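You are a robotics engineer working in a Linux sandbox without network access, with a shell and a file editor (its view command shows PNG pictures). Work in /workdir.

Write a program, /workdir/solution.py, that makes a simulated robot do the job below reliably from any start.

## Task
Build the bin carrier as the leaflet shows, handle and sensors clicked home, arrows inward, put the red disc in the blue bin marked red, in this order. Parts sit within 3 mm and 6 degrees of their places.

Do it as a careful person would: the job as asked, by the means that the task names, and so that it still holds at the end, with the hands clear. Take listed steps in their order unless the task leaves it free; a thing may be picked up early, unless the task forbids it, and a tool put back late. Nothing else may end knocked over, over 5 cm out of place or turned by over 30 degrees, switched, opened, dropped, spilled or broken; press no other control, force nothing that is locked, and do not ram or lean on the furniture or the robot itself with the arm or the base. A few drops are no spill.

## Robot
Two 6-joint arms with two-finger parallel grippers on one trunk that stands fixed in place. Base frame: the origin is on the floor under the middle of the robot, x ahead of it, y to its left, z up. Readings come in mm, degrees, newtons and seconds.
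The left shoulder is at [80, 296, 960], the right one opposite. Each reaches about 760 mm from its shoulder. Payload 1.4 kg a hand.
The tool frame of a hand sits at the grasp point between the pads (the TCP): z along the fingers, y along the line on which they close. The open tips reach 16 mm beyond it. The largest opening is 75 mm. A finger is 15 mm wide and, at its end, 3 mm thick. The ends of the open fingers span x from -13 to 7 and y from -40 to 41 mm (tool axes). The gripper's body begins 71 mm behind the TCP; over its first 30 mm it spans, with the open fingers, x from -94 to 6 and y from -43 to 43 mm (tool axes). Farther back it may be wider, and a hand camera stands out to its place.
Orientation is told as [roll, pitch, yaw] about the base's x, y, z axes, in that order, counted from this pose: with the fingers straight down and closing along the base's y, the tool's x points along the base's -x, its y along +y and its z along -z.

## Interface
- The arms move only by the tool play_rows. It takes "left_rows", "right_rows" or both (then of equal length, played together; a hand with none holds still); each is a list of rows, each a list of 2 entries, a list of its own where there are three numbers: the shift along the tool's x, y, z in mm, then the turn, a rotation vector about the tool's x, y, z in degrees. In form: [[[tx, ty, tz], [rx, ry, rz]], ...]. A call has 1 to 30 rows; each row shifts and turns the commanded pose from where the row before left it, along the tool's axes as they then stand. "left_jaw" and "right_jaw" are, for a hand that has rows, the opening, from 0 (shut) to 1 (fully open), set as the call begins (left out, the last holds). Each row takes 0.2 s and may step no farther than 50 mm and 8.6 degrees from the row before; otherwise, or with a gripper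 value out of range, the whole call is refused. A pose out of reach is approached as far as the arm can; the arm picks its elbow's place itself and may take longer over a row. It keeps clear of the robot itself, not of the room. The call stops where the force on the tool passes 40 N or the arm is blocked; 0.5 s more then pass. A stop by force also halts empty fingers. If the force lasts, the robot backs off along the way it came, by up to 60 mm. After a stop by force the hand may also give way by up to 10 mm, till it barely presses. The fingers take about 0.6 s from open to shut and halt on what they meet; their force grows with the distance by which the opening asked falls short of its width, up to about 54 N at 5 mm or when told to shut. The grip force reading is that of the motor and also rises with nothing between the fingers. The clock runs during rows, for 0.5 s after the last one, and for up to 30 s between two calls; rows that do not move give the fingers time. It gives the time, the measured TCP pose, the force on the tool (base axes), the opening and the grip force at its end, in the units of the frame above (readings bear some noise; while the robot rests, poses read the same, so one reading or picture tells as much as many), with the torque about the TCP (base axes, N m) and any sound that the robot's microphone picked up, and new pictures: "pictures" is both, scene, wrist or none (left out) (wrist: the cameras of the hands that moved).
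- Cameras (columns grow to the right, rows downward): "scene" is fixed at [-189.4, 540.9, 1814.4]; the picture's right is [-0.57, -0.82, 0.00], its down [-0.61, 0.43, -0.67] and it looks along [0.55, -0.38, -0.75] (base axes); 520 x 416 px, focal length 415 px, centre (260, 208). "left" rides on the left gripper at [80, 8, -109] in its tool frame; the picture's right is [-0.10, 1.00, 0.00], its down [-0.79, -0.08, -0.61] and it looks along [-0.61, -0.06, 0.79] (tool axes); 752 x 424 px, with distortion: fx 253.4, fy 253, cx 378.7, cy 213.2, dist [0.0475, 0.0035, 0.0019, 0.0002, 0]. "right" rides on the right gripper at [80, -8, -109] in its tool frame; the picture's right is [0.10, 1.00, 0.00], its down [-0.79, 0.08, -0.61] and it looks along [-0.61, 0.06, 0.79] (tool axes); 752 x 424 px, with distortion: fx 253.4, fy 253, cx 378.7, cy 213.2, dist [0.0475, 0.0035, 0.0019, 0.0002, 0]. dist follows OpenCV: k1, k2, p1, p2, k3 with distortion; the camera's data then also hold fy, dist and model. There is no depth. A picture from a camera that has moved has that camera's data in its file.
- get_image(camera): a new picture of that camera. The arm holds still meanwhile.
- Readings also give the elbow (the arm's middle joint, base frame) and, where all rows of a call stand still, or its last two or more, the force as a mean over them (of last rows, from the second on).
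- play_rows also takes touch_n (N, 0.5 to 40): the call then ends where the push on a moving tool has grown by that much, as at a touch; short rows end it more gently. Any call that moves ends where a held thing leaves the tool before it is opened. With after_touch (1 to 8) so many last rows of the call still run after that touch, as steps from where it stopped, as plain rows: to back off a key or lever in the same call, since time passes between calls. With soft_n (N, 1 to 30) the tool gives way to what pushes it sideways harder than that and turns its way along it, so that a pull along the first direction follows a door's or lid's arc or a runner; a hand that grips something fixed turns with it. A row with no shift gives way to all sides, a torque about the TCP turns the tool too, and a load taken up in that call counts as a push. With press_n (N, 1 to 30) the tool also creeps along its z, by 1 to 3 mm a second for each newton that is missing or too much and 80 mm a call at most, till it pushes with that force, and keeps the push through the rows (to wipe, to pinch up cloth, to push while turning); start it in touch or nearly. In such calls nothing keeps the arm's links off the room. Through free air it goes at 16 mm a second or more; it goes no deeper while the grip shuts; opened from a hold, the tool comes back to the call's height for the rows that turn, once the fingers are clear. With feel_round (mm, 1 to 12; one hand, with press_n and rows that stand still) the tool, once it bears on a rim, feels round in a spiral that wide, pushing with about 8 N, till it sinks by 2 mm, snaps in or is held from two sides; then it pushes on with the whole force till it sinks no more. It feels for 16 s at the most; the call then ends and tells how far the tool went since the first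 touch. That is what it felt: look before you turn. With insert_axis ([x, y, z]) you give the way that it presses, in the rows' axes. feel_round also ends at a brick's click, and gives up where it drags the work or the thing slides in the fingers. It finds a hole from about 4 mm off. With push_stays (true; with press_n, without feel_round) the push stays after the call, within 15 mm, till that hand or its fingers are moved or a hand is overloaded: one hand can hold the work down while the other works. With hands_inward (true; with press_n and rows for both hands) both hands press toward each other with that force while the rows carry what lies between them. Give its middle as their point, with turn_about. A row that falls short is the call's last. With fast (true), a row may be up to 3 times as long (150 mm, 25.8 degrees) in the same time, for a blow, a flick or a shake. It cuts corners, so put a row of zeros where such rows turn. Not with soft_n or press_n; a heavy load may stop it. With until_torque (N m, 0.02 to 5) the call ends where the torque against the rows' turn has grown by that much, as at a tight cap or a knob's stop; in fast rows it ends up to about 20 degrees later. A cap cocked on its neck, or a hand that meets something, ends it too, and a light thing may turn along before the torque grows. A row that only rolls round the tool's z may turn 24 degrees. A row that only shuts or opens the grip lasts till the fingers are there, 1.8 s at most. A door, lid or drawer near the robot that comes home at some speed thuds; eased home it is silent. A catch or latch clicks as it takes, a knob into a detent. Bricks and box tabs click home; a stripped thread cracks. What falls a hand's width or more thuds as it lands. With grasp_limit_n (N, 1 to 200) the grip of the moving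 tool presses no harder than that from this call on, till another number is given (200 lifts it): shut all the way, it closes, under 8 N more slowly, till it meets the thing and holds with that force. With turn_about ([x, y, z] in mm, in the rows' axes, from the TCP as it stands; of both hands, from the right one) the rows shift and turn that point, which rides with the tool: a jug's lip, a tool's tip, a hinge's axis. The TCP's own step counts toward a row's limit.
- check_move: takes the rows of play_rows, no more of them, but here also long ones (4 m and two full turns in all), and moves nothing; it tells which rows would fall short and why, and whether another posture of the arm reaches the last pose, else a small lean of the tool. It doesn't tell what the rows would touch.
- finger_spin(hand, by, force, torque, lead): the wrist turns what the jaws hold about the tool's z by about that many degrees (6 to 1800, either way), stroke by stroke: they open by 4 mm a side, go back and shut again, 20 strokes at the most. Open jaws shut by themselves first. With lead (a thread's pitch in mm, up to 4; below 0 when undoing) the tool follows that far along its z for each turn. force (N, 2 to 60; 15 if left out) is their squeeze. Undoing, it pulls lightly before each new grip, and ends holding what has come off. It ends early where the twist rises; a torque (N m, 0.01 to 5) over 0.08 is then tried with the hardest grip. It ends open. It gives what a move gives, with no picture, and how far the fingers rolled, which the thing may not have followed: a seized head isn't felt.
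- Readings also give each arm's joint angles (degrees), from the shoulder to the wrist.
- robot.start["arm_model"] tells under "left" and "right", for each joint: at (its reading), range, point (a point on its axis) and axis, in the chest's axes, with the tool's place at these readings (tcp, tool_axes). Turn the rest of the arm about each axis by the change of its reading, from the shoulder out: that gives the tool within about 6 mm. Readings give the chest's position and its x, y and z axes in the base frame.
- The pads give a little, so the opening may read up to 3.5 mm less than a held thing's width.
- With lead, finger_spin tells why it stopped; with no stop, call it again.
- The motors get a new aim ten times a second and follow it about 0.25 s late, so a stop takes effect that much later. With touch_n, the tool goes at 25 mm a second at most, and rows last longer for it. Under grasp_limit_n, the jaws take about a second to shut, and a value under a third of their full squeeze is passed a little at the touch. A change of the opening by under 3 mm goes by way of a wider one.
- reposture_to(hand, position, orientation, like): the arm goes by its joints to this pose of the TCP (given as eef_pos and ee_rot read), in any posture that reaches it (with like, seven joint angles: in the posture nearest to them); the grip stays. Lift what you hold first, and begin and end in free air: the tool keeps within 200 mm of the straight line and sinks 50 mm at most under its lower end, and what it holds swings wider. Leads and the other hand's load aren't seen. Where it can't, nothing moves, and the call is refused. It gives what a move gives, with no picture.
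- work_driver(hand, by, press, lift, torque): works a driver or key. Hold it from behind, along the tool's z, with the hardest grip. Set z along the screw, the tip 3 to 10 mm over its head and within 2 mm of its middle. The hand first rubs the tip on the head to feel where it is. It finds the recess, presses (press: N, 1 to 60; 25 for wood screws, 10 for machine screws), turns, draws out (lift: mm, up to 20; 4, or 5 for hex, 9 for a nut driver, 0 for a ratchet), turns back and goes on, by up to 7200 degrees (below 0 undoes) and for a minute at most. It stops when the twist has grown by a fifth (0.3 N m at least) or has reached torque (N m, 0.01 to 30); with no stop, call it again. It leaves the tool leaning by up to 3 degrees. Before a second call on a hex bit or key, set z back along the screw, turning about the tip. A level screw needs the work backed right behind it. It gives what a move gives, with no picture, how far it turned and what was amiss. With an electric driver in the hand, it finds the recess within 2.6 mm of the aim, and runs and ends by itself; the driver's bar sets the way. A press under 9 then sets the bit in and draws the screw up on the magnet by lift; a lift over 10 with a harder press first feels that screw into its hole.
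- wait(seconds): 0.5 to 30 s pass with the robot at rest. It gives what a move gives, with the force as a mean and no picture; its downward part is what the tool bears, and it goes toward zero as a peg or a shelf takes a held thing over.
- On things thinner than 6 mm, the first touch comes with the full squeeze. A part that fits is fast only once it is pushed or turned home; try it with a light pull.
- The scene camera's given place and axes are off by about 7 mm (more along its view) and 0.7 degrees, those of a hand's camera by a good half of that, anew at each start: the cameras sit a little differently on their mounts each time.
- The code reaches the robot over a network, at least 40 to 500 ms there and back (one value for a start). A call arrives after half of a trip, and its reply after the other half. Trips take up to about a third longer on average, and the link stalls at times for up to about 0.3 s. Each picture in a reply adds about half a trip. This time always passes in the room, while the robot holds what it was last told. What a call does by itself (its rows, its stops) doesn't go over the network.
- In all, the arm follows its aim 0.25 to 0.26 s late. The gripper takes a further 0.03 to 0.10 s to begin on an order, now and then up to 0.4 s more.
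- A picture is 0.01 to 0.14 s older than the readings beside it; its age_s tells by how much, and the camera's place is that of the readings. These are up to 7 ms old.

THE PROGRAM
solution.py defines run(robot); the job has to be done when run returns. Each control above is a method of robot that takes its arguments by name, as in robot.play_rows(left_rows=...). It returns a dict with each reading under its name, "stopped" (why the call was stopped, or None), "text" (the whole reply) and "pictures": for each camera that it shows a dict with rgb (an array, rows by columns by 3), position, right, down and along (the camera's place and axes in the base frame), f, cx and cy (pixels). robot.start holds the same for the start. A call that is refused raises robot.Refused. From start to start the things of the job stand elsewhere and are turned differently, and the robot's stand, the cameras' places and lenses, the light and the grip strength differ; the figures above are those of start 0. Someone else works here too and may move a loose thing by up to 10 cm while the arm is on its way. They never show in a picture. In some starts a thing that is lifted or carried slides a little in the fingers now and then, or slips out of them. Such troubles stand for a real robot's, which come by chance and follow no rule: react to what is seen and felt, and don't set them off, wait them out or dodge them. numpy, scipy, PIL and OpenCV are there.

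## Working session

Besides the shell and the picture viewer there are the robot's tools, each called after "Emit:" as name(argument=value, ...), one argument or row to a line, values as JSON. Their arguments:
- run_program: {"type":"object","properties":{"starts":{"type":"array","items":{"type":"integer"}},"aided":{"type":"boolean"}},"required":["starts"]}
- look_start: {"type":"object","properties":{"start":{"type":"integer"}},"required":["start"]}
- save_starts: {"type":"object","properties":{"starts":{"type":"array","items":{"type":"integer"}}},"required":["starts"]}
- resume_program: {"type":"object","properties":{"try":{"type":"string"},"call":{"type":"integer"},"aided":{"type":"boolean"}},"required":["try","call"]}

Start 0 reads:
time_s: 0.0
left_eef_pos: [299.2, 243.9, 884.1]
left_ee_rot: [-0.3, 0.2, 0.0]
left_ft_force: [0.9, 0.2, -0.1]
left_ft_torque: [-0.02, -0.03, -0.03]
left_gripper_width: 75.0
left_grip_force: 0.1
left_joint angles: [11.0, 7.9, 0.0, 118.6, 53.6, 89.7, 11.0]
left_elbow: [115.0, 289.1, 1221.1]
right_eef_pos: [258.9, -591.9, 884.1]
right_ee_rot: [-0.5, -0.1, -0.3]
right_ft_force: [-0.5, -0.1, 1.6]
right_ft_torque: [0.0, 0.02, 0.05]
right_gripper_width: 75.0
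right_grip_force: 0.0
right_joint angles: [-50.1, 26.2, 0.0, 94.3, 59.1, 90.3, -49.9]
right_elbow: [148.1, -405.0, 1197.0]
chest position: [0.0, -0.0, 960.1]
chest axes: [[1.0, 0.0, 0.0], [0.0, 1.0, 0.0], [0.0, 0.0, 1.0]]
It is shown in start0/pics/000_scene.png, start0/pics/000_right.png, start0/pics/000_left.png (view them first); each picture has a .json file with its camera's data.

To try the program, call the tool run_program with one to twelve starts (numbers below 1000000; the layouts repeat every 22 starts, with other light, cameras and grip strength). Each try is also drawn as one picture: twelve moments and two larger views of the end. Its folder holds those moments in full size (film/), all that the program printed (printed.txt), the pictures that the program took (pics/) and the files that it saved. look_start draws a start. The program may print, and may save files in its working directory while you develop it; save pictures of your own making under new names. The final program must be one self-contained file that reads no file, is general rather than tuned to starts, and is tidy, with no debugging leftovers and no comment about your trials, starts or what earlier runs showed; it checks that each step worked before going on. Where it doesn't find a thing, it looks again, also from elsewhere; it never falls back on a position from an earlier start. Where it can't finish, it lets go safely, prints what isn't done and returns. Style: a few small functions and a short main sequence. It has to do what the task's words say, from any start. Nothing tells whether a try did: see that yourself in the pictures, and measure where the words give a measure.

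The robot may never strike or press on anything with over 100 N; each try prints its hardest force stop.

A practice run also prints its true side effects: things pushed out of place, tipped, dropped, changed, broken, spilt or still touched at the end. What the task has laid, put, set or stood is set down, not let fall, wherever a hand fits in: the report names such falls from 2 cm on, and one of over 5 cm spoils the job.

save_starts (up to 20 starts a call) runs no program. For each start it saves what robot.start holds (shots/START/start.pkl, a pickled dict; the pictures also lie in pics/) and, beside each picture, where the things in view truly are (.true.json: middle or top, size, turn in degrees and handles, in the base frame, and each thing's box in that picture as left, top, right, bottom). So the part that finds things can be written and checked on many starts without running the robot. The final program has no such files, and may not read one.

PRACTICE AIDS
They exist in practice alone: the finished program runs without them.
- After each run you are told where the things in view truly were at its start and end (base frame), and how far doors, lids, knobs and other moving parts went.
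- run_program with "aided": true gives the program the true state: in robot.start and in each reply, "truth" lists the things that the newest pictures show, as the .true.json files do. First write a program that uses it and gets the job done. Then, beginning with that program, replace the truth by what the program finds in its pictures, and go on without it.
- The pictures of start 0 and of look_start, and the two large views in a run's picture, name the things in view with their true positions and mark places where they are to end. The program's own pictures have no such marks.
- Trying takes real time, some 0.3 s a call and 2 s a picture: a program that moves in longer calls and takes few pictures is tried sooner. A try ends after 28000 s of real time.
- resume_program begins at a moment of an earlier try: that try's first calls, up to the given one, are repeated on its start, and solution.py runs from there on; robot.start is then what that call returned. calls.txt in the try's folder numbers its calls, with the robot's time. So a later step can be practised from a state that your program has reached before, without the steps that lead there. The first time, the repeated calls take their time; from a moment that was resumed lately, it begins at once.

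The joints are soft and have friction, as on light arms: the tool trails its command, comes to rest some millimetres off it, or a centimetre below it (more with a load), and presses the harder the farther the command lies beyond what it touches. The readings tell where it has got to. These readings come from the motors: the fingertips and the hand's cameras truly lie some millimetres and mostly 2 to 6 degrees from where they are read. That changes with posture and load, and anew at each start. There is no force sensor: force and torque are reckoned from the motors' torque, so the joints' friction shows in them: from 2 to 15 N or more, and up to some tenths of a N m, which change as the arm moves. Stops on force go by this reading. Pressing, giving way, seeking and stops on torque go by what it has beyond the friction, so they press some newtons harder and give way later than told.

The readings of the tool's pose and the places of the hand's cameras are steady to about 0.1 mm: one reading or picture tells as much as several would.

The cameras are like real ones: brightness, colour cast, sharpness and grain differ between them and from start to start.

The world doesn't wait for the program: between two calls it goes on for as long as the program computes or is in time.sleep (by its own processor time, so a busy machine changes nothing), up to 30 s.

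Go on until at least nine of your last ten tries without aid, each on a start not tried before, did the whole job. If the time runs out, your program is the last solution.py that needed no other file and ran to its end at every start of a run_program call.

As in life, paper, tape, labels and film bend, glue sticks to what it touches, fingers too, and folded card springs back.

```bash
cd /workdir; ls -laR . | head -50; cat start0/pics/*.json; nproc; python3 -V
```

```text
.:
total 16
drwxr-xr-x  4 agent agent 4096 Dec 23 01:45 .
drwxr-xr-x 22 root  root  4096 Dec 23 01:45 ..
drwxr-xr-x  2 agent agent 4096 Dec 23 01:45 pics
drwxr-xr-x  3 agent agent 4096 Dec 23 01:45 start0

./pics:
total 8
drwxr-xr-x 2 agent agent 4096 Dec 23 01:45 .
drwxr-xr-x 4 agent agent 4096 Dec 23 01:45 ..

./start0:
total 12
drwxr-xr-x 3 agent agent 4096 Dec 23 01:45 .
drwxr-xr-x 4 agent agent 4096 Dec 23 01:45 ..
drwxr-xr-x 2 agent agent 4096 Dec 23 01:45 pics

./start0/pics:
total 1288
drwxr-xr-x 2 agent agent   4096 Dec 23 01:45 .
drwxr-xr-x 3 agent agent   4096 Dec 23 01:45 ..
-rw-r--r-- 1 agent agent    273 Jan  1  1970 000_left.json
-rw-r--r-- 1 agent agent 435062 Jan  1  1970 000_left.png
-rw-r--r-- 1 agent agent    272 Jan  1  1970 000_right.json
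-rw-r--r-- 1 agent agent 464611 Jan  1  1970 000_right.png
-rw-r--r-- 1 agent agent    197 Jan  1  1970 000_scene.json
-rw-r--r-- 1 agent agent 389967 Jan  1  1970 000_scene.png
{"position": [219.2, 252.3, 993.3], "right": [0.0976, 0.9952, -0.0069], "down": [0.7892, -0.0732, 0.6098], "along": [0.6064, -0.065, -0.7925], "f": 253.4, "cx": 378.7, "cy": 213.2, "fy": 253.0, "dist": [0.0475, 0.0035, 0.0019, 0.0002, 0], "model": "radial", "age_s": 0.021}{"position": [178.1, -598.2, 992.4], "right": [-0.0929, 0.9956, -0.0101], "down": [0.7871, 0.0797, 0.6117], "along": [0.6098, 0.049, -0.791], "f": 253.4, "cx": 378.7, "cy": 213.2, "fy": 253.0, "dist": [0.0475, 0.0035, 0.0019, 0.0002, 0], "model": "radial", "age_s": 0.029}{"position": [-189.4, 540.9, 1814.4], "right": [-0.5712, -0.8208, 0.0], "down": [-0.6122, 0.426, -0.6661], "along": [0.5467, -0.3804, -0.7459], "f": 414.6, "cx": 260.0, "cy": 208.0, "age_s": 0.073}2
Python 3.13.15
```

View /workdir/start0/pics/000_scene.png

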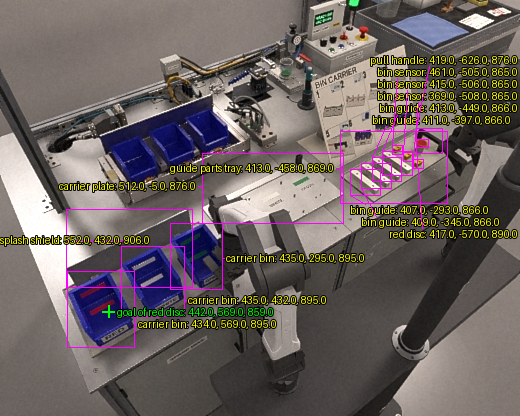

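View /workdir/start0/pics/000_right.png

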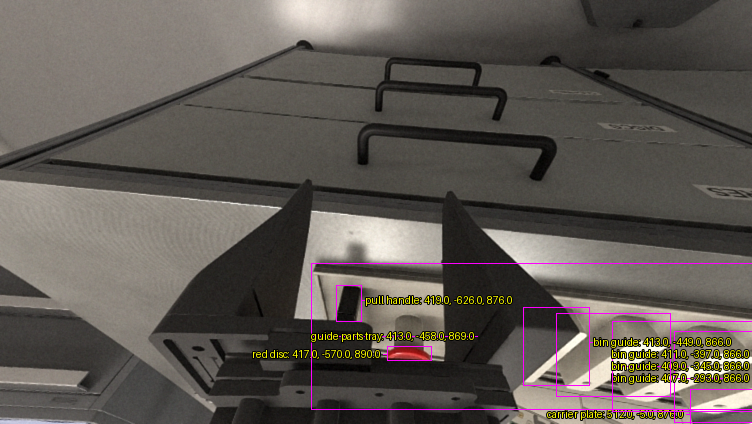

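View /workdir/start0/pics/000_left.png

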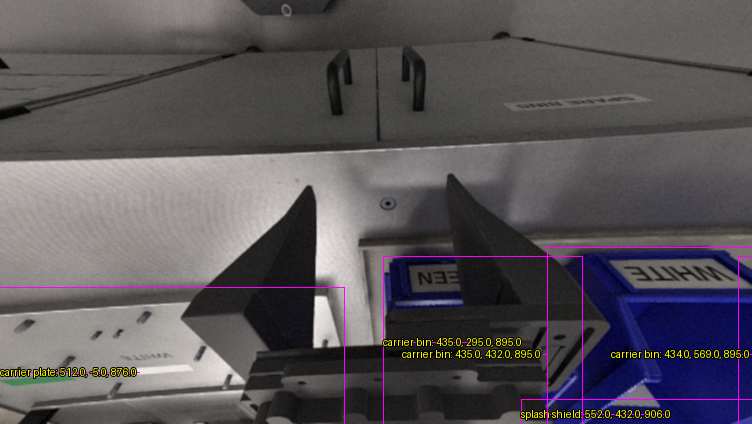

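Emit:
save_starts(
  starts=[0,1,2,3,4,5,6,7,8,9,10,11,12,13,14,15,16,17,18,19],
)

```text
shots/0: start.pkl, pics/000_scene.true.json, pics/000_right.true.json, pics/000_left.true.json
shots/1: start.pkl, pics/000_scene.true.json, pics/000_right.true.json, pics/000_left.true.json
shots/2: start.pkl, pics/000_scene.true.json, pics/000_right.true.json, pics/000_left.true.json
shots/3: start.pkl, pics/000_scene.true.json, pics/000_right.true.json, pics/000_left.true.json
shots/4: start.pkl, pics/000_scene.true.json, pics/000_right.true.json, pics/000_left.true.json
shots/5: start.pkl, pics/000_scene.true.json, pics/000_right.true.json, pics/000_left.true.json
shots/6: start.pkl, pics/000_scene.true.json, pics/000_right.true.json, pics/000_left.true.json
shots/7: start.pkl, pics/000_scene.true.json, pics/000_right.true.json, pics/000_left.true.json
shots/8: start.pkl, pics/000_scene.true.json, pics/000_right.true.json, pics/000_left.true.json
shots/9: start.pkl, pics/000_scene.true.json, pics/000_right.true.json, pics/000_left.true.json
shots/10: start.pkl, pics/000_scene.true.json, pics/000_right.true.json, pics/000_left.true.json
shots/11: start.pkl, pics/000_scene.true.json, pics/000_right.true.json, pics/000_left.true.json
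start 12: the simulator could not run this start; take another
shots/13: start.pkl, pics/000_scene.true.json, pics/000_right.true.json, pics/000_left.true.json
shots/14: start.pkl, pics/000_scene.true.json, pics/000_right.true.json, pics/000_left.true.json
shots/15: start.pkl, pics/000_scene.true.json, pics/000_right.true.json, pics/000_left.true.json
shots/16: start.pkl, pics/000_scene.true.json, pics/000_right.true.json, pics/000_left.true.json
shots/17: start.pkl, pics/000_scene.true.json, pics/000_right.true.json, pics/000_left.true.json
shots/18: start.pkl, pics/000_scene.true.json, pics/000_right.true.json, pics/000_left.true.json
shots/19: start.pkl, pics/000_scene.true.json, pics/000_right.true.json, pics/000_left.true.json
```

```bash
cd /workdir; ls shots/0 shots/0/*; cat shots/0/pics/*scene*.true.json
```

```text
shots/0/start.pkl

shots/0:
pics
start.pkl

shots/0/pics:
000_left.json
000_left.png
000_left.true.json
000_right.json
000_right.png
000_right.true.json
000_scene.json
000_scene.png
000_scene.true.json
{"time_s": 0.0, "things": [{"name": "carrier plate", "centre": [512.0, -5.0, 876.0], "size": [400.0, 204.0, 52.0], "yaw": -90.0, "tilt": 0, "foot_top_z": [850.0, 902.0], "box": [202, 153, 343, 223]}, {"name": "bin guide", "centre": [407.0, -293.0, 866.0], "size": [22.0, 110.0, 20.0], "yaw": -88.0, "tilt": 0, "foot_top_z": [856.0, 876.0], "box": [350, 169, 380, 195]}, {"name": "bin guide", "centre": [409.0, -345.0, 866.0], "size": [22.0, 110.0, 20.0], "yaw": -88.0, "tilt": 0, "foot_top_z": [856.0, 876.0], "box": [361, 163, 391, 188]}, {"name": "bin guide", "centre": [411.0, -397.0, 866.0], "size": [22.0, 110.0, 20.0], "yaw": -88.0, "tilt": 0, "foot_top_z": [856.0, 876.0], "box": [372, 157, 401, 181]}, {"name": "bin guide", "centre": [413.0, -449.0, 866.0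], "size": [22.0, 110.0, 20.0], "yaw": -88.0, "tilt": 0, "foot_top_z": [856.0, 876.0], "box": [382, 151, 412, 175]}, {"name": "splash shield", "centre": [552.0, 432.0, 906.0], "size": [340.0, 3.0, 100.0], "yaw": -90.0, "tilt": 0, "foot_top_z": [856.0, 956.0], "box": [66, 209, 192, 287]}, {"name": "carrier bin", "centre": [434.0, 569.0, 895.0], "size": [105.0, 133.0, 78.0], "yaw": -90.0, "tilt": 0, "foot_top_z": [856.0, 934.0], "box": [67, 271, 134, 347]}, {"name": "carrier bin", "centre": [435.0, 432.0, 895.0], "size": [105.0, 133.0, 78.0], "yaw": -90.0, "tilt": 0, "foot_top_z": [856.0, 934.0], "box": [121, 246, 184, 316]}, {"name": "carrier bin", "centre": [435.0, 295.0, 895.0], "size": [105.0, 133.0, 78.0], "yaw": -90.0, "tilt": 0, "foot_top_z": [856.0, 934.0], "box": [170, 223, 222, 289]}, {"name": "bin sensor", "centre": [369.0, -508.0, 865.0], "size": [30.0, 14.0, 18.0], "yaw": -88.0, "tilt": 0, "foot_top_z": [856.0, 874.0], "box": [413, 159, 423, 168]}, {"name": "bin sensor", "centre": [415.0, -506.0, 865.0], "size": [30.0, 14.0, 18.0], "yaw": -88.0, "tilt": 0, "foot_top_z": [856.0, 874.0], "box": [403, 152, 412, 161]}, {"name": "bin sensor", "centre": [461.0, -505.0, 865.0], "size": [30.0, 14.0, 18.0], "yaw": -88.0, "tilt": 0, "foot_top_z": [856.0, 874.0], "box": [392, 145, 402, 154]}, {"name": "pull handle", "centre": [419.0, -626.0, 876.0], "size": [108.0, 16.0, 40.0], "yaw": 2.0, "tilt": 0, "foot_top_z": [856.0, 896.0], "box": [416, 128, 442, 153]}, {"name": "red disc", "centre": [417.0, -570.0, 890.0], "size": [40.0, 40.0, 5.0], "yaw": 92.0, "tilt": 0, "foot_top_z": [888.0, 893.0], "box": [416, 139, 428, 147]}, {"name": "blue bin marked red", "top": [442.0, 569.0, 859.0], "size": [82.0, 92.0], "yaw": -90.0}, {"name": "guide parts tray", "centre": [413.0, -458.0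, 869.0], "size": [400.0, 150.0, 38.0], "yaw": -88.0, "tilt": 0, "foot_top_z": [850.0, 888.0], "box": [340, 131, 447, 203]}]}
```

```bash
cd /workdir; cat > show.py <<'E'
import pickle,json,sys
d=pickle.load(open('shots/0/start.pkl','rb'))
for k,v in d.items():
    if k!='pictures': print(k,v)
for k,v in d['pictures'].items(): print(k,{a:(b if a!='rgb' else b.shape) for a,b in v.items()})
import glob
for s in range(20):
    try: t=json.load(open(f'shots/{s}/pics/000_scene.true.json'))
    except: continue
    d=pickle.load(open(f'shots/{s}/start.pkl','rb'))
    print('--',s,d['pictures']['scene']['position'],d['pictures']['scene']['f'],d['left_eef_pos'],d['right_eef_pos'],d['chest position'])
    print('; '.join(f"{x['name'].split()[-1]} {[int(a) for a in x.get('centre',x.get('top'))]} {int(x['yaw'])}" for x in t['things']))
E
python3 show.py
python3 -c "
from PIL import Image
im=Image.open('shots/0/pics/000_scene.png'); im.resize((1560,1248),Image.LANCZOS).save('pics/s0.png')"
```

```text
stopped None
text time_s: 0.0
left_eef_pos: [299.2, 243.9, 884.1]
left_ee_rot: [-0.3, 0.2, 0.0]
left_ft_force: [0.9, 0.2, -0.1]
left_ft_torque: [-0.02, -0.03, -0.03]
left_gripper_width: 75.0
left_grip_force: 0.1
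left_joint angles: [11.0, 7.9, 0.0, 118.6, 53.6, 89.7, 11.0]
left_elbow: [115.0, 289.1, 1221.1]
right_eef_pos: [258.9, -591.9, 884.1]
right_ee_rot: [-0.5, -0.1, -0.3]
right_ft_force: [-0.5, -0.1, 1.6]
right_ft_torque: [0.0, 0.02, 0.05]
right_gripper_width: 75.0
right_grip_force: 0.0
right_joint angles: [-50.1, 26.2, 0.0, 94.3, 59.1, 90.3, -49.9]
right_elbow: [148.1, -405.0, 1197.0]
chest position: [0.0, -0.0, 960.1]
chest axes: [[1.0, 0.0, 0.0], [0.0, 1.0, 0.0], [0.0, 0.0, 1.0]]
time_s 0.0
left_eef_pos [299.2, 243.9, 884.1]
left_ee_rot [-0.3, 0.2, 0.0]
left_ft_force [0.9, 0.2, -0.1]
left_ft_torque [-0.02, -0.03, -0.03]
left_gripper_width 75.0
left_grip_force 0.1
left_joint angles [11.0, 7.9, 0.0, 118.6, 53.6, 89.7, 11.0]
left_elbow [115.0, 289.1, 1221.1]
right_eef_pos [258.9, -591.9, 884.1]
right_ee_rot [-0.5, -0.1, -0.3]
right_ft_force [-0.5, -0.1, 1.6]
right_ft_torque [0.0, 0.02, 0.05]
right_gripper_width 75.0
right_grip_force 0.0
right_joint angles [-50.1, 26.2, 0.0, 94.3, 59.1, 90.3, -49.9]
right_elbow [148.1, -405.0, 1197.0]
chest position [0.0, -0.0, 960.1]
chest axes [[1.0, 0.0, 0.0], [0.0, 1.0, 0.0], [0.0, 0.0, 1.0]]
arm_model {'left': {'at': [11.0, 7.91, 0.0, 118.56, 53.64, 89.68, 10.98], 'range': [[-148.0, 173.0], [-88.0, 118.0], [0.0, 0.0], [2.0, 175.0], [-88.0, 88.0], [2.0, 178.0], [-118.0, 118.0]], 'point': [[60.0, 300.0, -40.9], [79.6, 296.2, 0.0], [79.6, 296.2, 0.0], [115.3, 289.2, 261.5], [343.7, 244.8, 164.1], [382.4, 237.4, 90.1], [343.5, 244.7, 54.8]], 'axis': [[0.0, 0.0, -1.0], [0.1908, 0.9816, 0.0], [0.0, 0.0, 0.0], [0.1908, 0.9816, 0.0], [0.1908, 0.9816, 0.0], [0.9816, -0.1908, -0.0017], [0.0028, 0.0052, 1.0]], 'slides': [False, False, False, False, False, False, False], 'tcp': [299.1, 244.0, -76.0], 'tool_axes': [[-1.0, 0.0003, 0.0028], [0.0002, 1.0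, -0.0052], [-0.0028, -0.0052, -1.0]]}, 'right': {'at': [-50.14, 26.19, 0.0, 94.31, 59.07, 90.28, -49.88], 'range': [[-148.0, 173.0], [-88.0, 118.0], [0.0, 0.0], [2.0, 175.0], [-88.0, 88.0], [2.0, 178.0], [-118.0, 118.0]], 'point': [[60.0, -300.0, -40.9], [72.8, -315.3, 0.0], [72.8, -315.3, 0.0], [147.5, -404.8, 236.9], [302.3, -590.2, 164.2], [328.0, -620.9, 90.5], [302.7, -590.9, 54.9]], 'axis': [[0.0, 0.0, 1.0], [0.7676, 0.6409, 0.0], [0.0, 0.0, 0.0], [0.7676, 0.6409, 0.0], [0.7676, 0.6409, 0.0], [-0.6409, 0.7676, -0.0074], [0.001, -0.0088, -1.0]], 'slides': [False, False, False, False, False, False, False], 'tcp': [258.8, -591.9, -76.1], 'tool_axes': [[-1.0, 0.0045, -0.001], [0.0045, 1.0, -0.0088], [0.001, -0.0088, -1.0]]}}
scene {'position': array([-189.4,  540.9, 1814.4]), 'right': array([-0.5712, -0.8208,  0.    ]), 'down': array([-0.6122,  0.426 , -0.6661]), 'along': array([ 0.5467, -0.3804, -0.7459]), 'f': 414.6, 'cx': 260.0, 'cy': 208.0, 'age_s': 0.073, 'rgb': (416, 520, 3)}
right {'position': array([ 178.1, -598.2,  992.4]), 'right': array([-0.0929,  0.9956, -0.0101]), 'down': array([0.7871, 0.0797, 0.6117]), 'along': array([ 0.6098,  0.049 , -0.791 ]), 'f': 253.4, 'cx': 378.7, 'cy': 213.2, 'fy': 253.0, 'dist': array([0.0475, 0.0035, 0.0019, 0.0002, 0.    ]), 'model': 'radial', 'age_s': 0.029, 'rgb': (424, 752, 3)}
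left {'position': array([219.2, 252.3, 993.3]), 'right': array([ 0.0976,  0.9952, -0.0069]), 'down': array([ 0.7892, -0.0732,  0.6098]), 'along': array([ 0.6064, -0.065 , -0.7925]), 'f': 253.4, 'cx': 378.7, 'cy': 213.2, 'fy': 253.0, 'dist': array([0.0475, 0.0035, 0.0019, 0.0002, 0.    ]), 'model': 'radial', 'age_s': 0.021, 'rgb': (424, 752, 3)}
-- 0 [-189.4  540.9 1814.4] 414.6 [299.2, 243.9, 884.1] [258.9, -591.9, 884.1] [0.0, -0.0, 960.1]
plate [512, -5, 876] -90; guide [407, -293, 866] -88; guide [409, -345, 866] -88; guide [411, -397, 866] -88; guide [413, -449, 866] -88; shield [552, 432, 906] -90; bin [434, 569, 895] -90; bin [435, 432, 895] -90; bin [435, 295, 895] -90; sensor [369, -508, 865] -88; sensor [415, -506, 865] -88; sensor [461, -505, 865] -88; handle [419, -626, 876] 2; disc [417, -570, 890] 92; red [442, 569, 859] -90; tray [413, -458, 869] -88
-- 1 [-295.8  798.  2043.3] 571.5 [306.5, 299.8, 883.6] [258.0, -592.4, 885.4] [-0.1, 0.1, 960.1]
plate [531, -15, 876] -86; guide [411, -286, 866] -95; guide [407, -338, 866] -95; guide [403, -390, 866] -95; guide [399, -442, 866] -95; shield [569, 417, 906] -92; bin [456, 558, 895] -92; bin [451, 421, 895] -92; bin [447, 284, 895] -92; sensor [348, -495, 865] -95; sensor [394, -499, 865] -95; sensor [440, -502, 865] -95; handle [385, -618, 876] -5; disc [389, -563, 890] 85; red [464, 558, 859] -92; tray [398, -451, 869] -95
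-- 2 [-243.9 1036.8 1817. ] 571.5 [306.2, 299.8, 883.4] [261.2, -590.7, 884.4] [-0.1, -0.1, 959.9]
plate [538, -13, 876] -94; guide [415, -278, 866] -93; guide [413, -329, 866] -93; guide [410, -381, 866] -93; guide [408, -433, 866] -93; shield [557, 440, 906] -84; bin [426, 564, 895] -84; bin [440, 427, 895] -84; bin [454, 291, 895] -84; sensor [359, -488, 865] -93; sensor [405, -490, 865] -93; sensor [451, -493, 865] -93; handle [399, -610, 876] -3; disc [402, -554, 890] 87; red [434, 564, 859] -84; tray [407, -442, 869] -93
-- 3 [-458.5  904.9 1842.7] 534.0 [299.0, 246.9, 886.5] [262.2, -590.4, 884.4] [-0.2, 0.1, 960.0]
plate [483, -11, 876] -97; guide [385, -274, 866] -89; guide [386, -326, 866] -89; guide [387, -378, 866] -89; guide [387, -430, 866] -89; shield [557, 435, 906] -89; bin [438, 571, 895] -89; bin [439, 434, 895] -89; bin [440, 297, 895] -89; sensor [342, -487, 865] -89; sensor [388, -487, 865] -89; sensor [434, -486, 865] -89; handle [390, -607, 876] 1; disc [389, -551, 890] 91; red [445, 571, 859] -89; tray [387, -439, 869] -89
-- 4 [-406.5  714.2 1380. ] 372.6 [306.5, 301.7, 884.8] [259.0, -592.3, 886.1] [0.0, 0.0, 959.9]
plate [523, -13, 876] -86; guide [389, -282, 866] -91; guide [388, -334, 866] -91; guide [387, -386, 866] -91; guide [386, -438, 866] -91; shield [567, 441, 906] -85; bin [437, 567, 895] -85; bin [450, 430, 895] -85; bin [462, 294, 895] -85; sensor [340, -495, 865] -91; sensor [386, -495, 865] -91; sensor [432, -496, 865] -91; handle [384, -615, 876] -1; disc [385, -559, 890] 89; red [445, 567, 859] -85; tray [386, -447, 869] -91
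-- 5 [-512.1 1348.8 1971.6] 571.5 [299.6, 245.6, 884.1] [252.4, -596.1, 884.9] [-0.0, -0.1, 959.8]
plate [491, -26, 876] -90; guide [397, -301, 866] -89; guide [398, -353, 866] -89; guide [398, -405, 866] -89; guide [399, -457, 866] -89; shield [547, 434, 906] -92; bin [434, 575, 895] -92; bin [430, 438, 895] -92; bin [425, 301, 895] -92; sensor [354, -514, 865] -89; sensor [400, -514, 865] -89; sensor [446, -513, 865] -89; handle [402, -634, 876] 1; disc [401, -578, 890] 91; tray [399, -466, 869] -89; tray [460, 437, 866] -92
-- 6 [-463.2 1297.3 2065. ] 571.5 [307.6, 300.7, 884.2] [256.4, -592.7, 885.2] [-0.1, 0.1, 959.9]
plate [457, -19, 876] -86; guide [392, -278, 866] -90; guide [391, -330, 866] -90; guide [391, -382, 866] -90; guide [391, -434, 866] -90; shield [585, 416, 906] -89; bin [464, 550, 895] -89; bin [467, 413, 895] -89; bin [470, 276, 895] -89; sensor [345, -491, 865] -90; sensor [391, -491, 865] -90; sensor [437, -491, 865] -90; handle [391, -611, 876] 0; disc [391, -555, 890] 90; red [471, 550, 859] -89; tray [391, -443, 869] -90
-- 7 [-263.8  676.6 1617.4] 429.5 [299.9, 244.4, 883.8] [263.1, -590.4, 884.7] [0.0, 0.1, 960.0]
plate [535, -16, 876] -92; guide [413, -283, 866] -96; guide [408, -335, 866] -96; guide [403, -386, 866] -96; guide [398, -438, 866] -96; shield [562, 436, 906] -90; bin [444, 574, 895] -90; bin [444, 437, 895] -90; bin [443, 300, 895] -90; sensor [347, -490, 865] -96; sensor [393, -495, 865] -96; sensor [438, -499, 865] -96; handle [381, -614, 876] -6; disc [386, -559, 890] 84; red [452, 574, 859] -90; tray [397, -447, 869] -96
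-- 8 [-447.6 1307.9 2096.9] 571.5 [299.9, 243.9, 884.2] [264.8, -588.6, 884.9] [0.1, 0.1, 960.1]Traceback (most recent call last):
  File "/workdir/show.py", line 12, in <module>
    print('; '.join(f"{x['name'].split()[-1]} {[int(a) for a in x.get('centre',x.get('top'))]} {int(x['yaw'])}" for x in t['things']))
          ~~~~~~~~~^^^^^^^^^^^^^^^^^^^^^^^^^^^^^^^^^^^^^^^^^^^^^^^^^^^^^^^^^^^^^^^^^^^^^^^^^^^^^^^^^^^^^^^^^^^^^^^^^^^^^^^^^^^^^^^^^^
  File "/workdir/show.py", line 12, in <genexpr>
    print('; '.join(f"{x['name'].split()[-1]} {[int(a) for a in x.get('centre',x.get('top'))]} {int(x['yaw'])}" for x in t['things']))
                                                                                                    ~^^^^^^^
KeyError: 'yaw'
```

View /workdir/pics/s0.png

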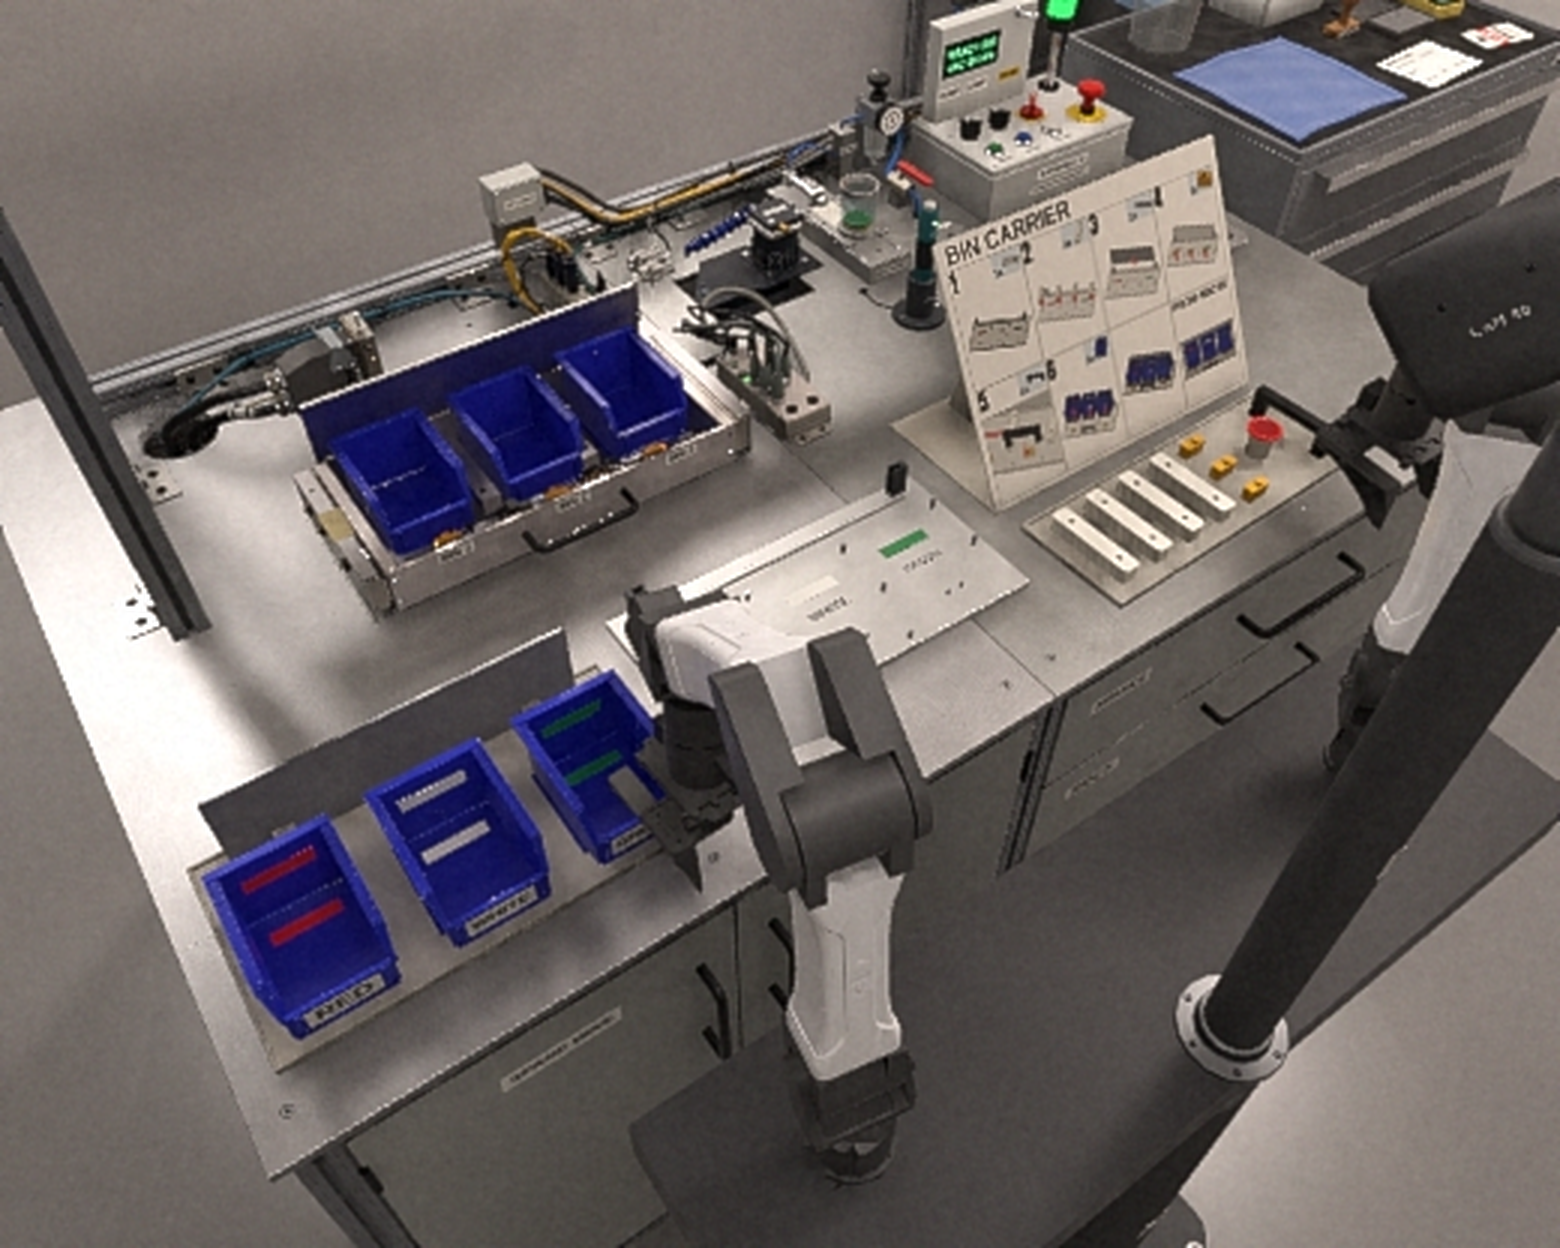

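```bash
cd /workdir; sed -i "s/int(x\['yaw'\])/x.get('yaw')/" show.py; python3 show.py | grep -A100 -- '-- 8'
python3 -c "
from PIL import Image
import os
S=[s for s in range(1,20) if os.path.exists(f'shots/{s}/start.pkl')]
for k in range(2):
    W=Image.new('RGB',(1560,1248))
    for i,s in enumerate(S[k*9:k*9+9]):
        W.paste(Image.open(f'shots/{s}/pics/000_scene.png'),(i%3*520,i//3*416))
    W.save(f'pics/m{k}.png')
"
```

```text
-- 8 [-447.6 1307.9 2096.9] 571.5 [299.9, 243.9, 884.2] [264.8, -588.6, 884.9] [0.1, 0.1, 960.1]
plate [456, 1, 876] -89.0; guide [407, -267, 866] -88.0; guide [409, -319, 866] -88.0; guide [411, -371, 866] -88.0; guide [413, -423, 866] -88.0; shield [553, 435, 906] -87.0; bin [427, 566, 895] -87.0; bin [435, 429, 895] -87.0; bin [443, 292, 895] -87.0; sensor [369, -482, 865] -88.0; sensor [415, -480, 865] -88.0; sensor [461, -478, 865] -88.0; handle [420, -600, 876] 2.0; disc [418, -544, 890] 92.0; tray [413, -432, 869] -88.0; drawer [429, -545, 692] None
-- 9 [-173.2  630.3 1746.1] 391.0 [307.1, 300.0, 883.9] [258.1, -592.6, 885.2] [0.1, 0.2, 959.9]
plate [524, -6, 876] -92.0; guide [416, -290, 866] -91.0; guide [416, -342, 866] -91.0; guide [415, -394, 866] -91.0; guide [414, -446, 866] -91.0; shield [563, 417, 906] -90.0; bin [447, 555, 895] -90.0; bin [446, 418, 895] -90.0; bin [445, 281, 895] -90.0; sensor [367, -502, 865] -91.0; sensor [413, -503, 865] -91.0; sensor [459, -504, 865] -91.0; handle [411, -623, 876] -1.0; disc [412, -567, 890] 89.0; red [454, 555, 859] -90.0; tray [414, -455, 869] -91.0
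-- 10 [-417.  1026.4 1723.7] 571.5 [299.4, 245.5, 884.4] [265.9, -589.5, 885.8] [-0.0, 0.1, 960.1]
plate [469, -3, 876] -88.0; guide [379, -270, 866] -86.0; guide [383, -321, 866] -86.0; guide [386, -373, 866] -86.0; guide [389, -425, 866] -86.0; shield [553, 431, 906] -91.0; bin [439, 571, 895] -91.0; bin [436, 434, 895] -91.0; bin [433, 297, 895] -91.0; sensor [347, -485, 865] -86.0; sensor [393, -482, 865] -86.0; sensor [439, -479, 865] -86.0; handle [401, -602, 876] 4.0; disc [397, -546, 890] 94.0; red [446, 571, 859] -91.0; tray [390, -434, 869] -86.0
-- 11 [-304.8  811.4 1340.7] 451.6 [299.9, 245.4, 883.7] [259.6, -591.7, 884.8] [0.0, -0.0, 960.2]
plate [520, -16, 876] -96.0; guide [419, -285, 866] -94.0; guide [416, -337, 866] -94.0; guide [413, -389, 866] -94.0; guide [409, -441, 866] -94.0; shield [555, 420, 906] -95.0; bin [450, 567, 895] -95.0; bin [438, 430, 895] -95.0; bin [426, 294, 895] -95.0; sensor [360, -495, 865] -94.0; sensor [406, -498, 865] -94.0; sensor [452, -501, 865] -94.0; handle [398, -618, 876] -4.0; disc [402, -562, 890] 86.0; red [457, 566, 859] -95.0; tray [409, -450, 869] -94.0
-- 13 [-424.5 1380.2 2005.5] 571.5 [307.0, 300.1, 884.0] [256.2, -593.5, 885.1] [0.2, 0.3, 960.1]
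plate [451, -17, 876] -86.0; guide [416, -281, 866] -91.0; guide [415, -333, 866] -91.0; guide [414, -385, 866] -91.0; guide [413, -437, 866] -91.0; shield [567, 441, 906] -82.0; bin [432, 561, 895] -82.0; bin [451, 425, 895] -82.0; bin [470, 290, 895] -82.0; sensor [366, -493, 865] -91.0; sensor [412, -494, 865] -91.0; sensor [458, -495, 865] -91.0; handle [409, -614, 876] -1.0; disc [410, -558, 890] 89.0; red [440, 562, 859] -82.0; tray [413, -446, 869] -91.0
-- 14 [-208.5  634.9 1728.7] 434.3 [304.5, 300.1, 890.0] [254.2, -594.7, 885.2] [0.0, -0.1, 960.1]
plate [487, -13, 876] -101.0; guide [390, -290, 866] -90.0; guide [390, -342, 866] -90.0; guide [394, -398, 866] -84.0; guide [390, -446, 866] -90.0; shield [552, 433, 906] -87.0; bin [428, 565, 895] -87.0; bin [435, 428, 895] -87.0; bin [441, 291, 895] -87.0; sensor [344, -503, 865] -90.0; sensor [390, -503, 865] -90.0; sensor [436, -503, 865] -90.0; handle [390, -623, 876] 0.0; disc [390, -567, 890] 90.0; red [436, 565, 859] -87.0; tray [390, -455, 869] -90.0
-- 15 [ -69.2  154.8 2039.3] 358.2 [299.3, 245.6, 883.6] [251.6, -598.6, 884.6] [-0.1, 0.0, 959.9]
plate [461, -19, 876] -86.0; guide [390, -289, 866] -92.0; guide [388, -341, 866] -92.0; guide [387, -393, 866] -92.0; guide [386, -445, 866] -92.0; shield [549, 417, 906] -87.0; bin [425, 549, 895] -87.0; bin [431, 412, 895] -87.0; bin [437, 275, 895] -87.0; sensor [338, -501, 865] -92.0; sensor [384, -502, 865] -92.0; sensor [430, -503, 865] -92.0; handle [381, -622, 876] -2.0; disc [382, -566, 890] 88.0; red [432, 549, 859] -87.0; tray [385, -454, 869] -92.0
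-- 16 [-206.8  666.1 1716.1] 448.1 [299.8, 245.2, 884.5] [253.7, -595.0, 885.2] [-0.1, 0.1, 960.0]
plate [471, -12, 876] -92.0; guide [399, -298, 866] -91.0; guide [399, -350, 866] -91.0; guide [398, -402, 866] -91.0; guide [397, -454, 866] -91.0; shield [563, 433, 906] -88.0; bin [440, 565, 895] -88.0; bin [445, 428, 895] -88.0; bin [450, 291, 895] -88.0; sensor [350, -511, 865] -91.0; sensor [396, -511, 865] -91.0; sensor [442, -512, 865] -91.0; handle [394, -631, 876] -1.0; disc [395, -575, 890] 89.0; red [447, 566, 859] -88.0; tray [397, -463, 869] -91.0
-- 17 [-394.5  919.9 1862.8] 571.5 [300.2, 242.5, 883.8] [267.3, -586.9, 884.6] [-0.2, 0.0, 960.0]
plate [510, 1, 876] -88.0; guide [417, -264, 866] -92.0; guide [415, -316, 866] -92.0; guide [412, -367, 866] -92.0; guide [410, -419, 866] -92.0; shield [554, 430, 906] -91.0; bin [438, 568, 895] -91.0; bin [436, 431, 895] -91.0; bin [435, 294, 895] -91.0; sensor [362, -474, 865] -92.0; sensor [408, -476, 865] -92.0; sensor [454, -478, 865] -92.0; handle [402, -596, 876] -2.0; disc [405, -540, 890] 88.0; red [446, 568, 859] -91.0; tray [410, -428, 869] -92.0
-- 18 [-292.8  838.1 1310.8] 435.6 [307.4, 300.0, 884.6] [254.1, -594.9, 885.1] [-0.0, -0.2, 960.1]
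plate [506, -10, 876] -98.0; guide [394, -296, 866] -90.0; guide [394, -348, 866] -90.0; guide [394, -400, 866] -90.0; guide [394, -452, 866] -90.0; shield [567, 437, 906] -88.0; bin [443, 569, 895] -88.0; bin [449, 432, 895] -88.0; bin [455, 295, 895] -88.0; sensor [348, -509, 865] -90.0; sensor [394, -509, 865] -90.0; sensor [440, -509, 865] -90.0; handle [393, -629, 876] 0.0; disc [394, -573, 890] 90.0; red [451, 569, 859] -88.0; tray [394, -461, 869] -90.0
-- 19 [-354.8  922.2 1909.4] 571.5 [302.0, 244.7, 884.1] [257.3, -591.7, 885.3] [-0.3, -0.1, 960.1]
plate [460, -18, 876] -88.0; guide [384, -277, 866] -87.0; guide [387, -329, 866] -87.0; guide [391, -381, 866] -87.0; guide [394, -433, 866] -87.0; shield [561, 411, 906] -94.0; bin [453, 556, 895] -94.0; bin [444, 420, 895] -94.0; bin [434, 283, 895] -94.0; sensor [351, -492, 865] -87.0; sensor [397, -489, 865] -87.0; sensor [443, -487, 865] -87.0; handle [405, -609, 876] 3.0; disc [401, -553, 890] 93.0; red [461, 556, 859] -94.0; tray [394, -442, 869] -87.0
```

View /workdir/pics/m0.png

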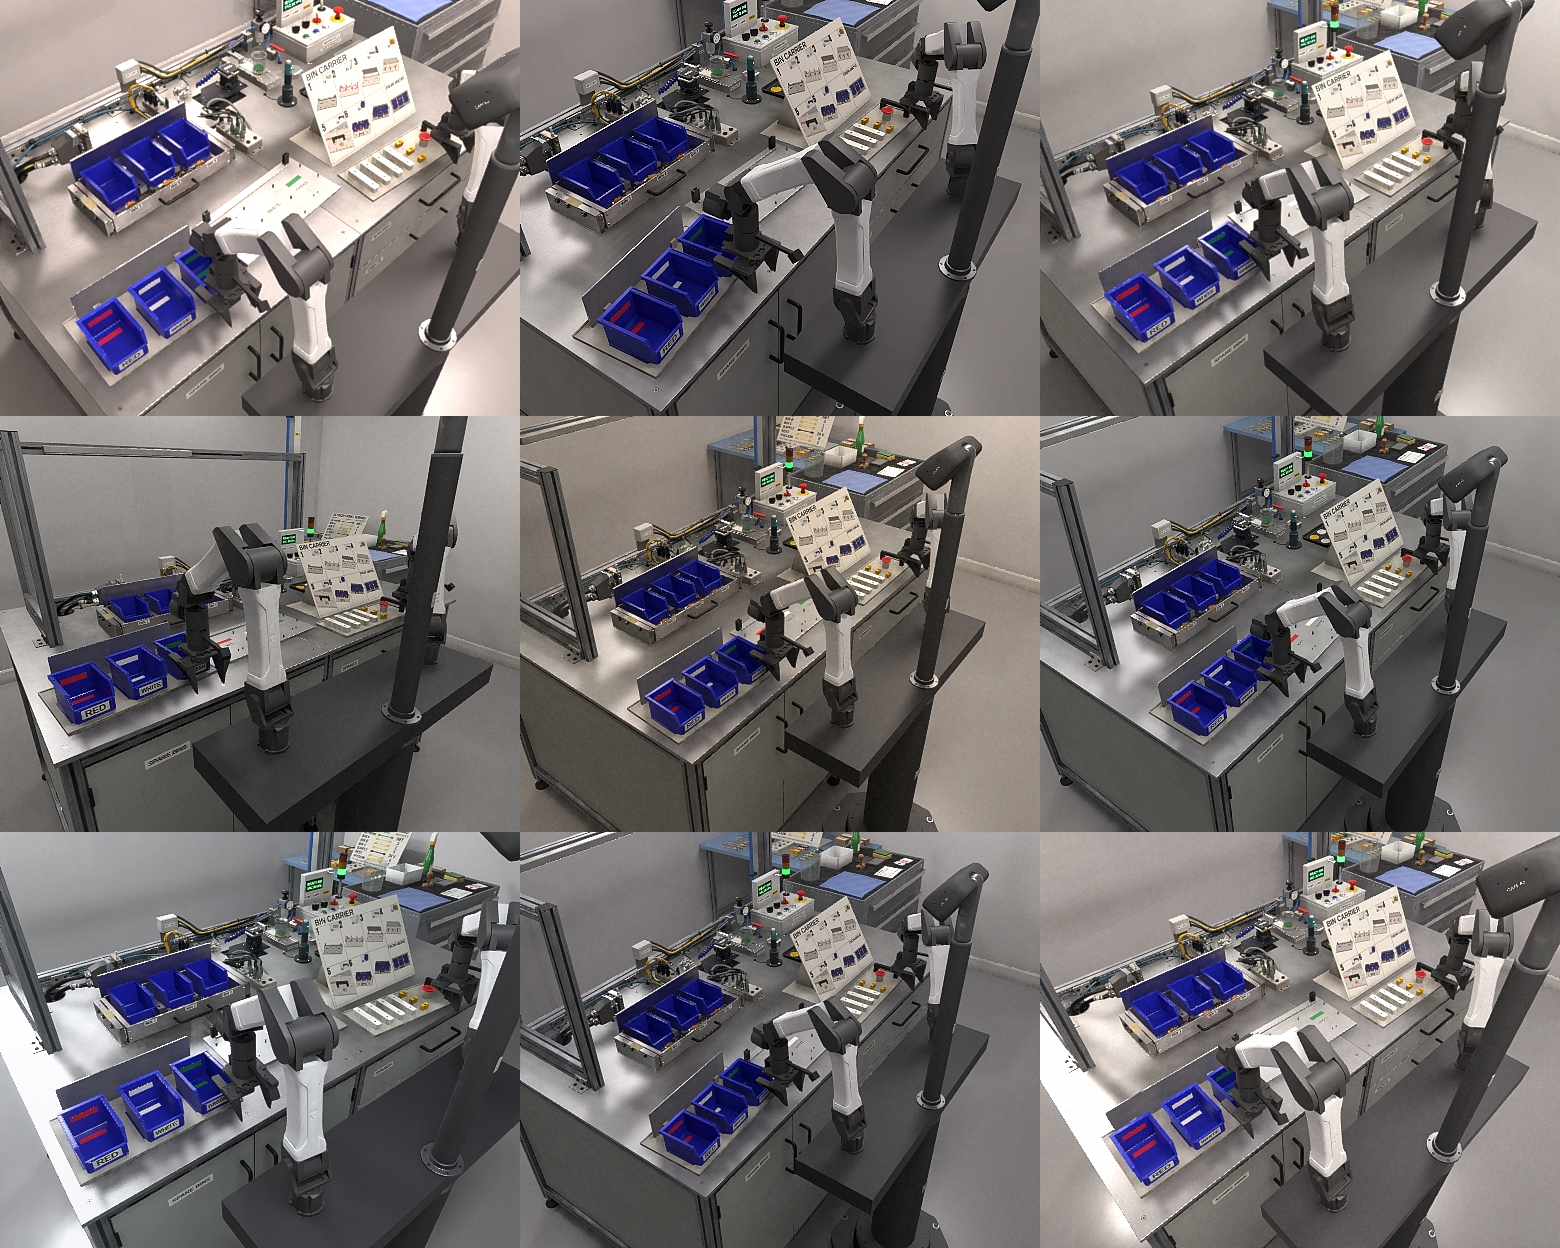

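View /workdir/pics/m1.png

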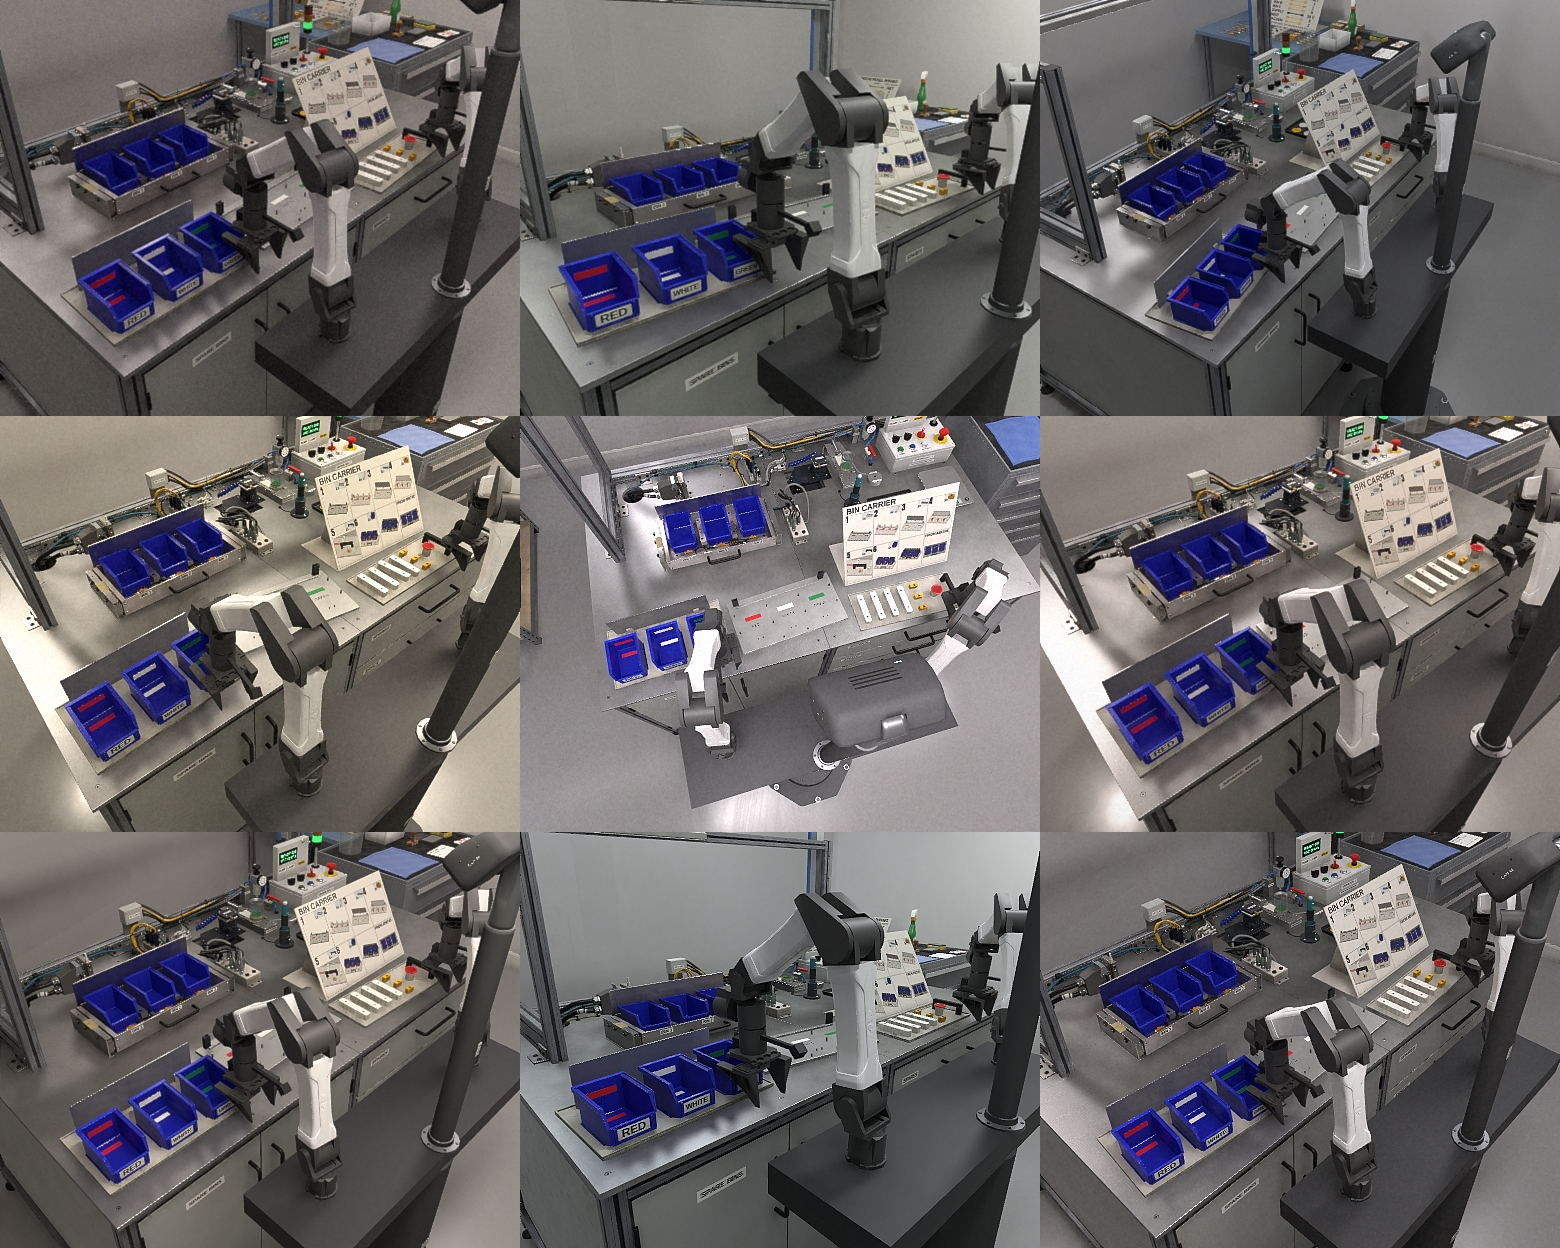

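```bash
cd /workdir; mkdir -p dev; cat > dev/t0.py <<'E'
import pickle,numpy as np
d=pickle.load(open('shots/0/start.pkl','rb'))
c=d['pictures']['scene']
def ray(u,v): 
    r=c['along']+c['right']*(u-c['cx'])/c['f']+c['down']*(v-c['cy'])/c['f']; return r
def hit(u,v,z):
    r=ray(u,v); return c['position']+r*(z-c['position'][2])/r[2]
a=hit(998/3,507/3,854);b=hit(1250/3,388/3,854);print(a,b)
for uv,y in (((935/3,241/3),a[1]),((1212/3,135/3),b[1])):
    r=ray(*uv);print(c['position']+r*(y-c['position'][1])/r[1])
print(hit(272/3,1177/3,850),hit(390/3,612/3,850),hit(748/3,452/3,850),hit(185/3,635/3,850))
E
python3 dev/t0.py; cat shots/5/pics/000_scene.true.json | python3 -c "
import json,sys
for t in json.load(sys.stdin)['things'][-2:]: print(t)"; python3 -c "
import cv2,scipy,numpy;print(cv2.__version__,scipy.__version__,numpy.__version__)"; pip list 2>/dev/null
```

```text
[ 519.29215906 -252.35571562  854.        ] [ 503.58872963 -654.94476026  854.        ]
[ 668.68410296 -252.35571562 1115.57298782]
[ 656.19127637 -654.94476026 1119.51304868]
[280.56485653 674.3894228  850.        ] [764.87389522 375.08267498 850.        ] [763.59230293 -75.97437156 850.        ] [855.48487408 561.44515321 850.        ]
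{'name': 'guide parts tray', 'centre': [399.0, -466.0, 869.0], 'size': [400.0, 150.0, 38.0], 'yaw': -89.0, 'tilt': 0, 'foot_top_z': [850.0, 888.0], 'box': [311, 138, 389, 190]}
{'name': 'bin kit tray', 'centre': [460.0, 437.0, 866.0], 'size': [410.0, 220.0, 32.0], 'yaw': -92.0, 'tilt': 0, 'foot_top_z': [850.0, 882.0], 'box': [107, 235, 252, 329]}
4.12.0 1.16.1 2.3.5
```

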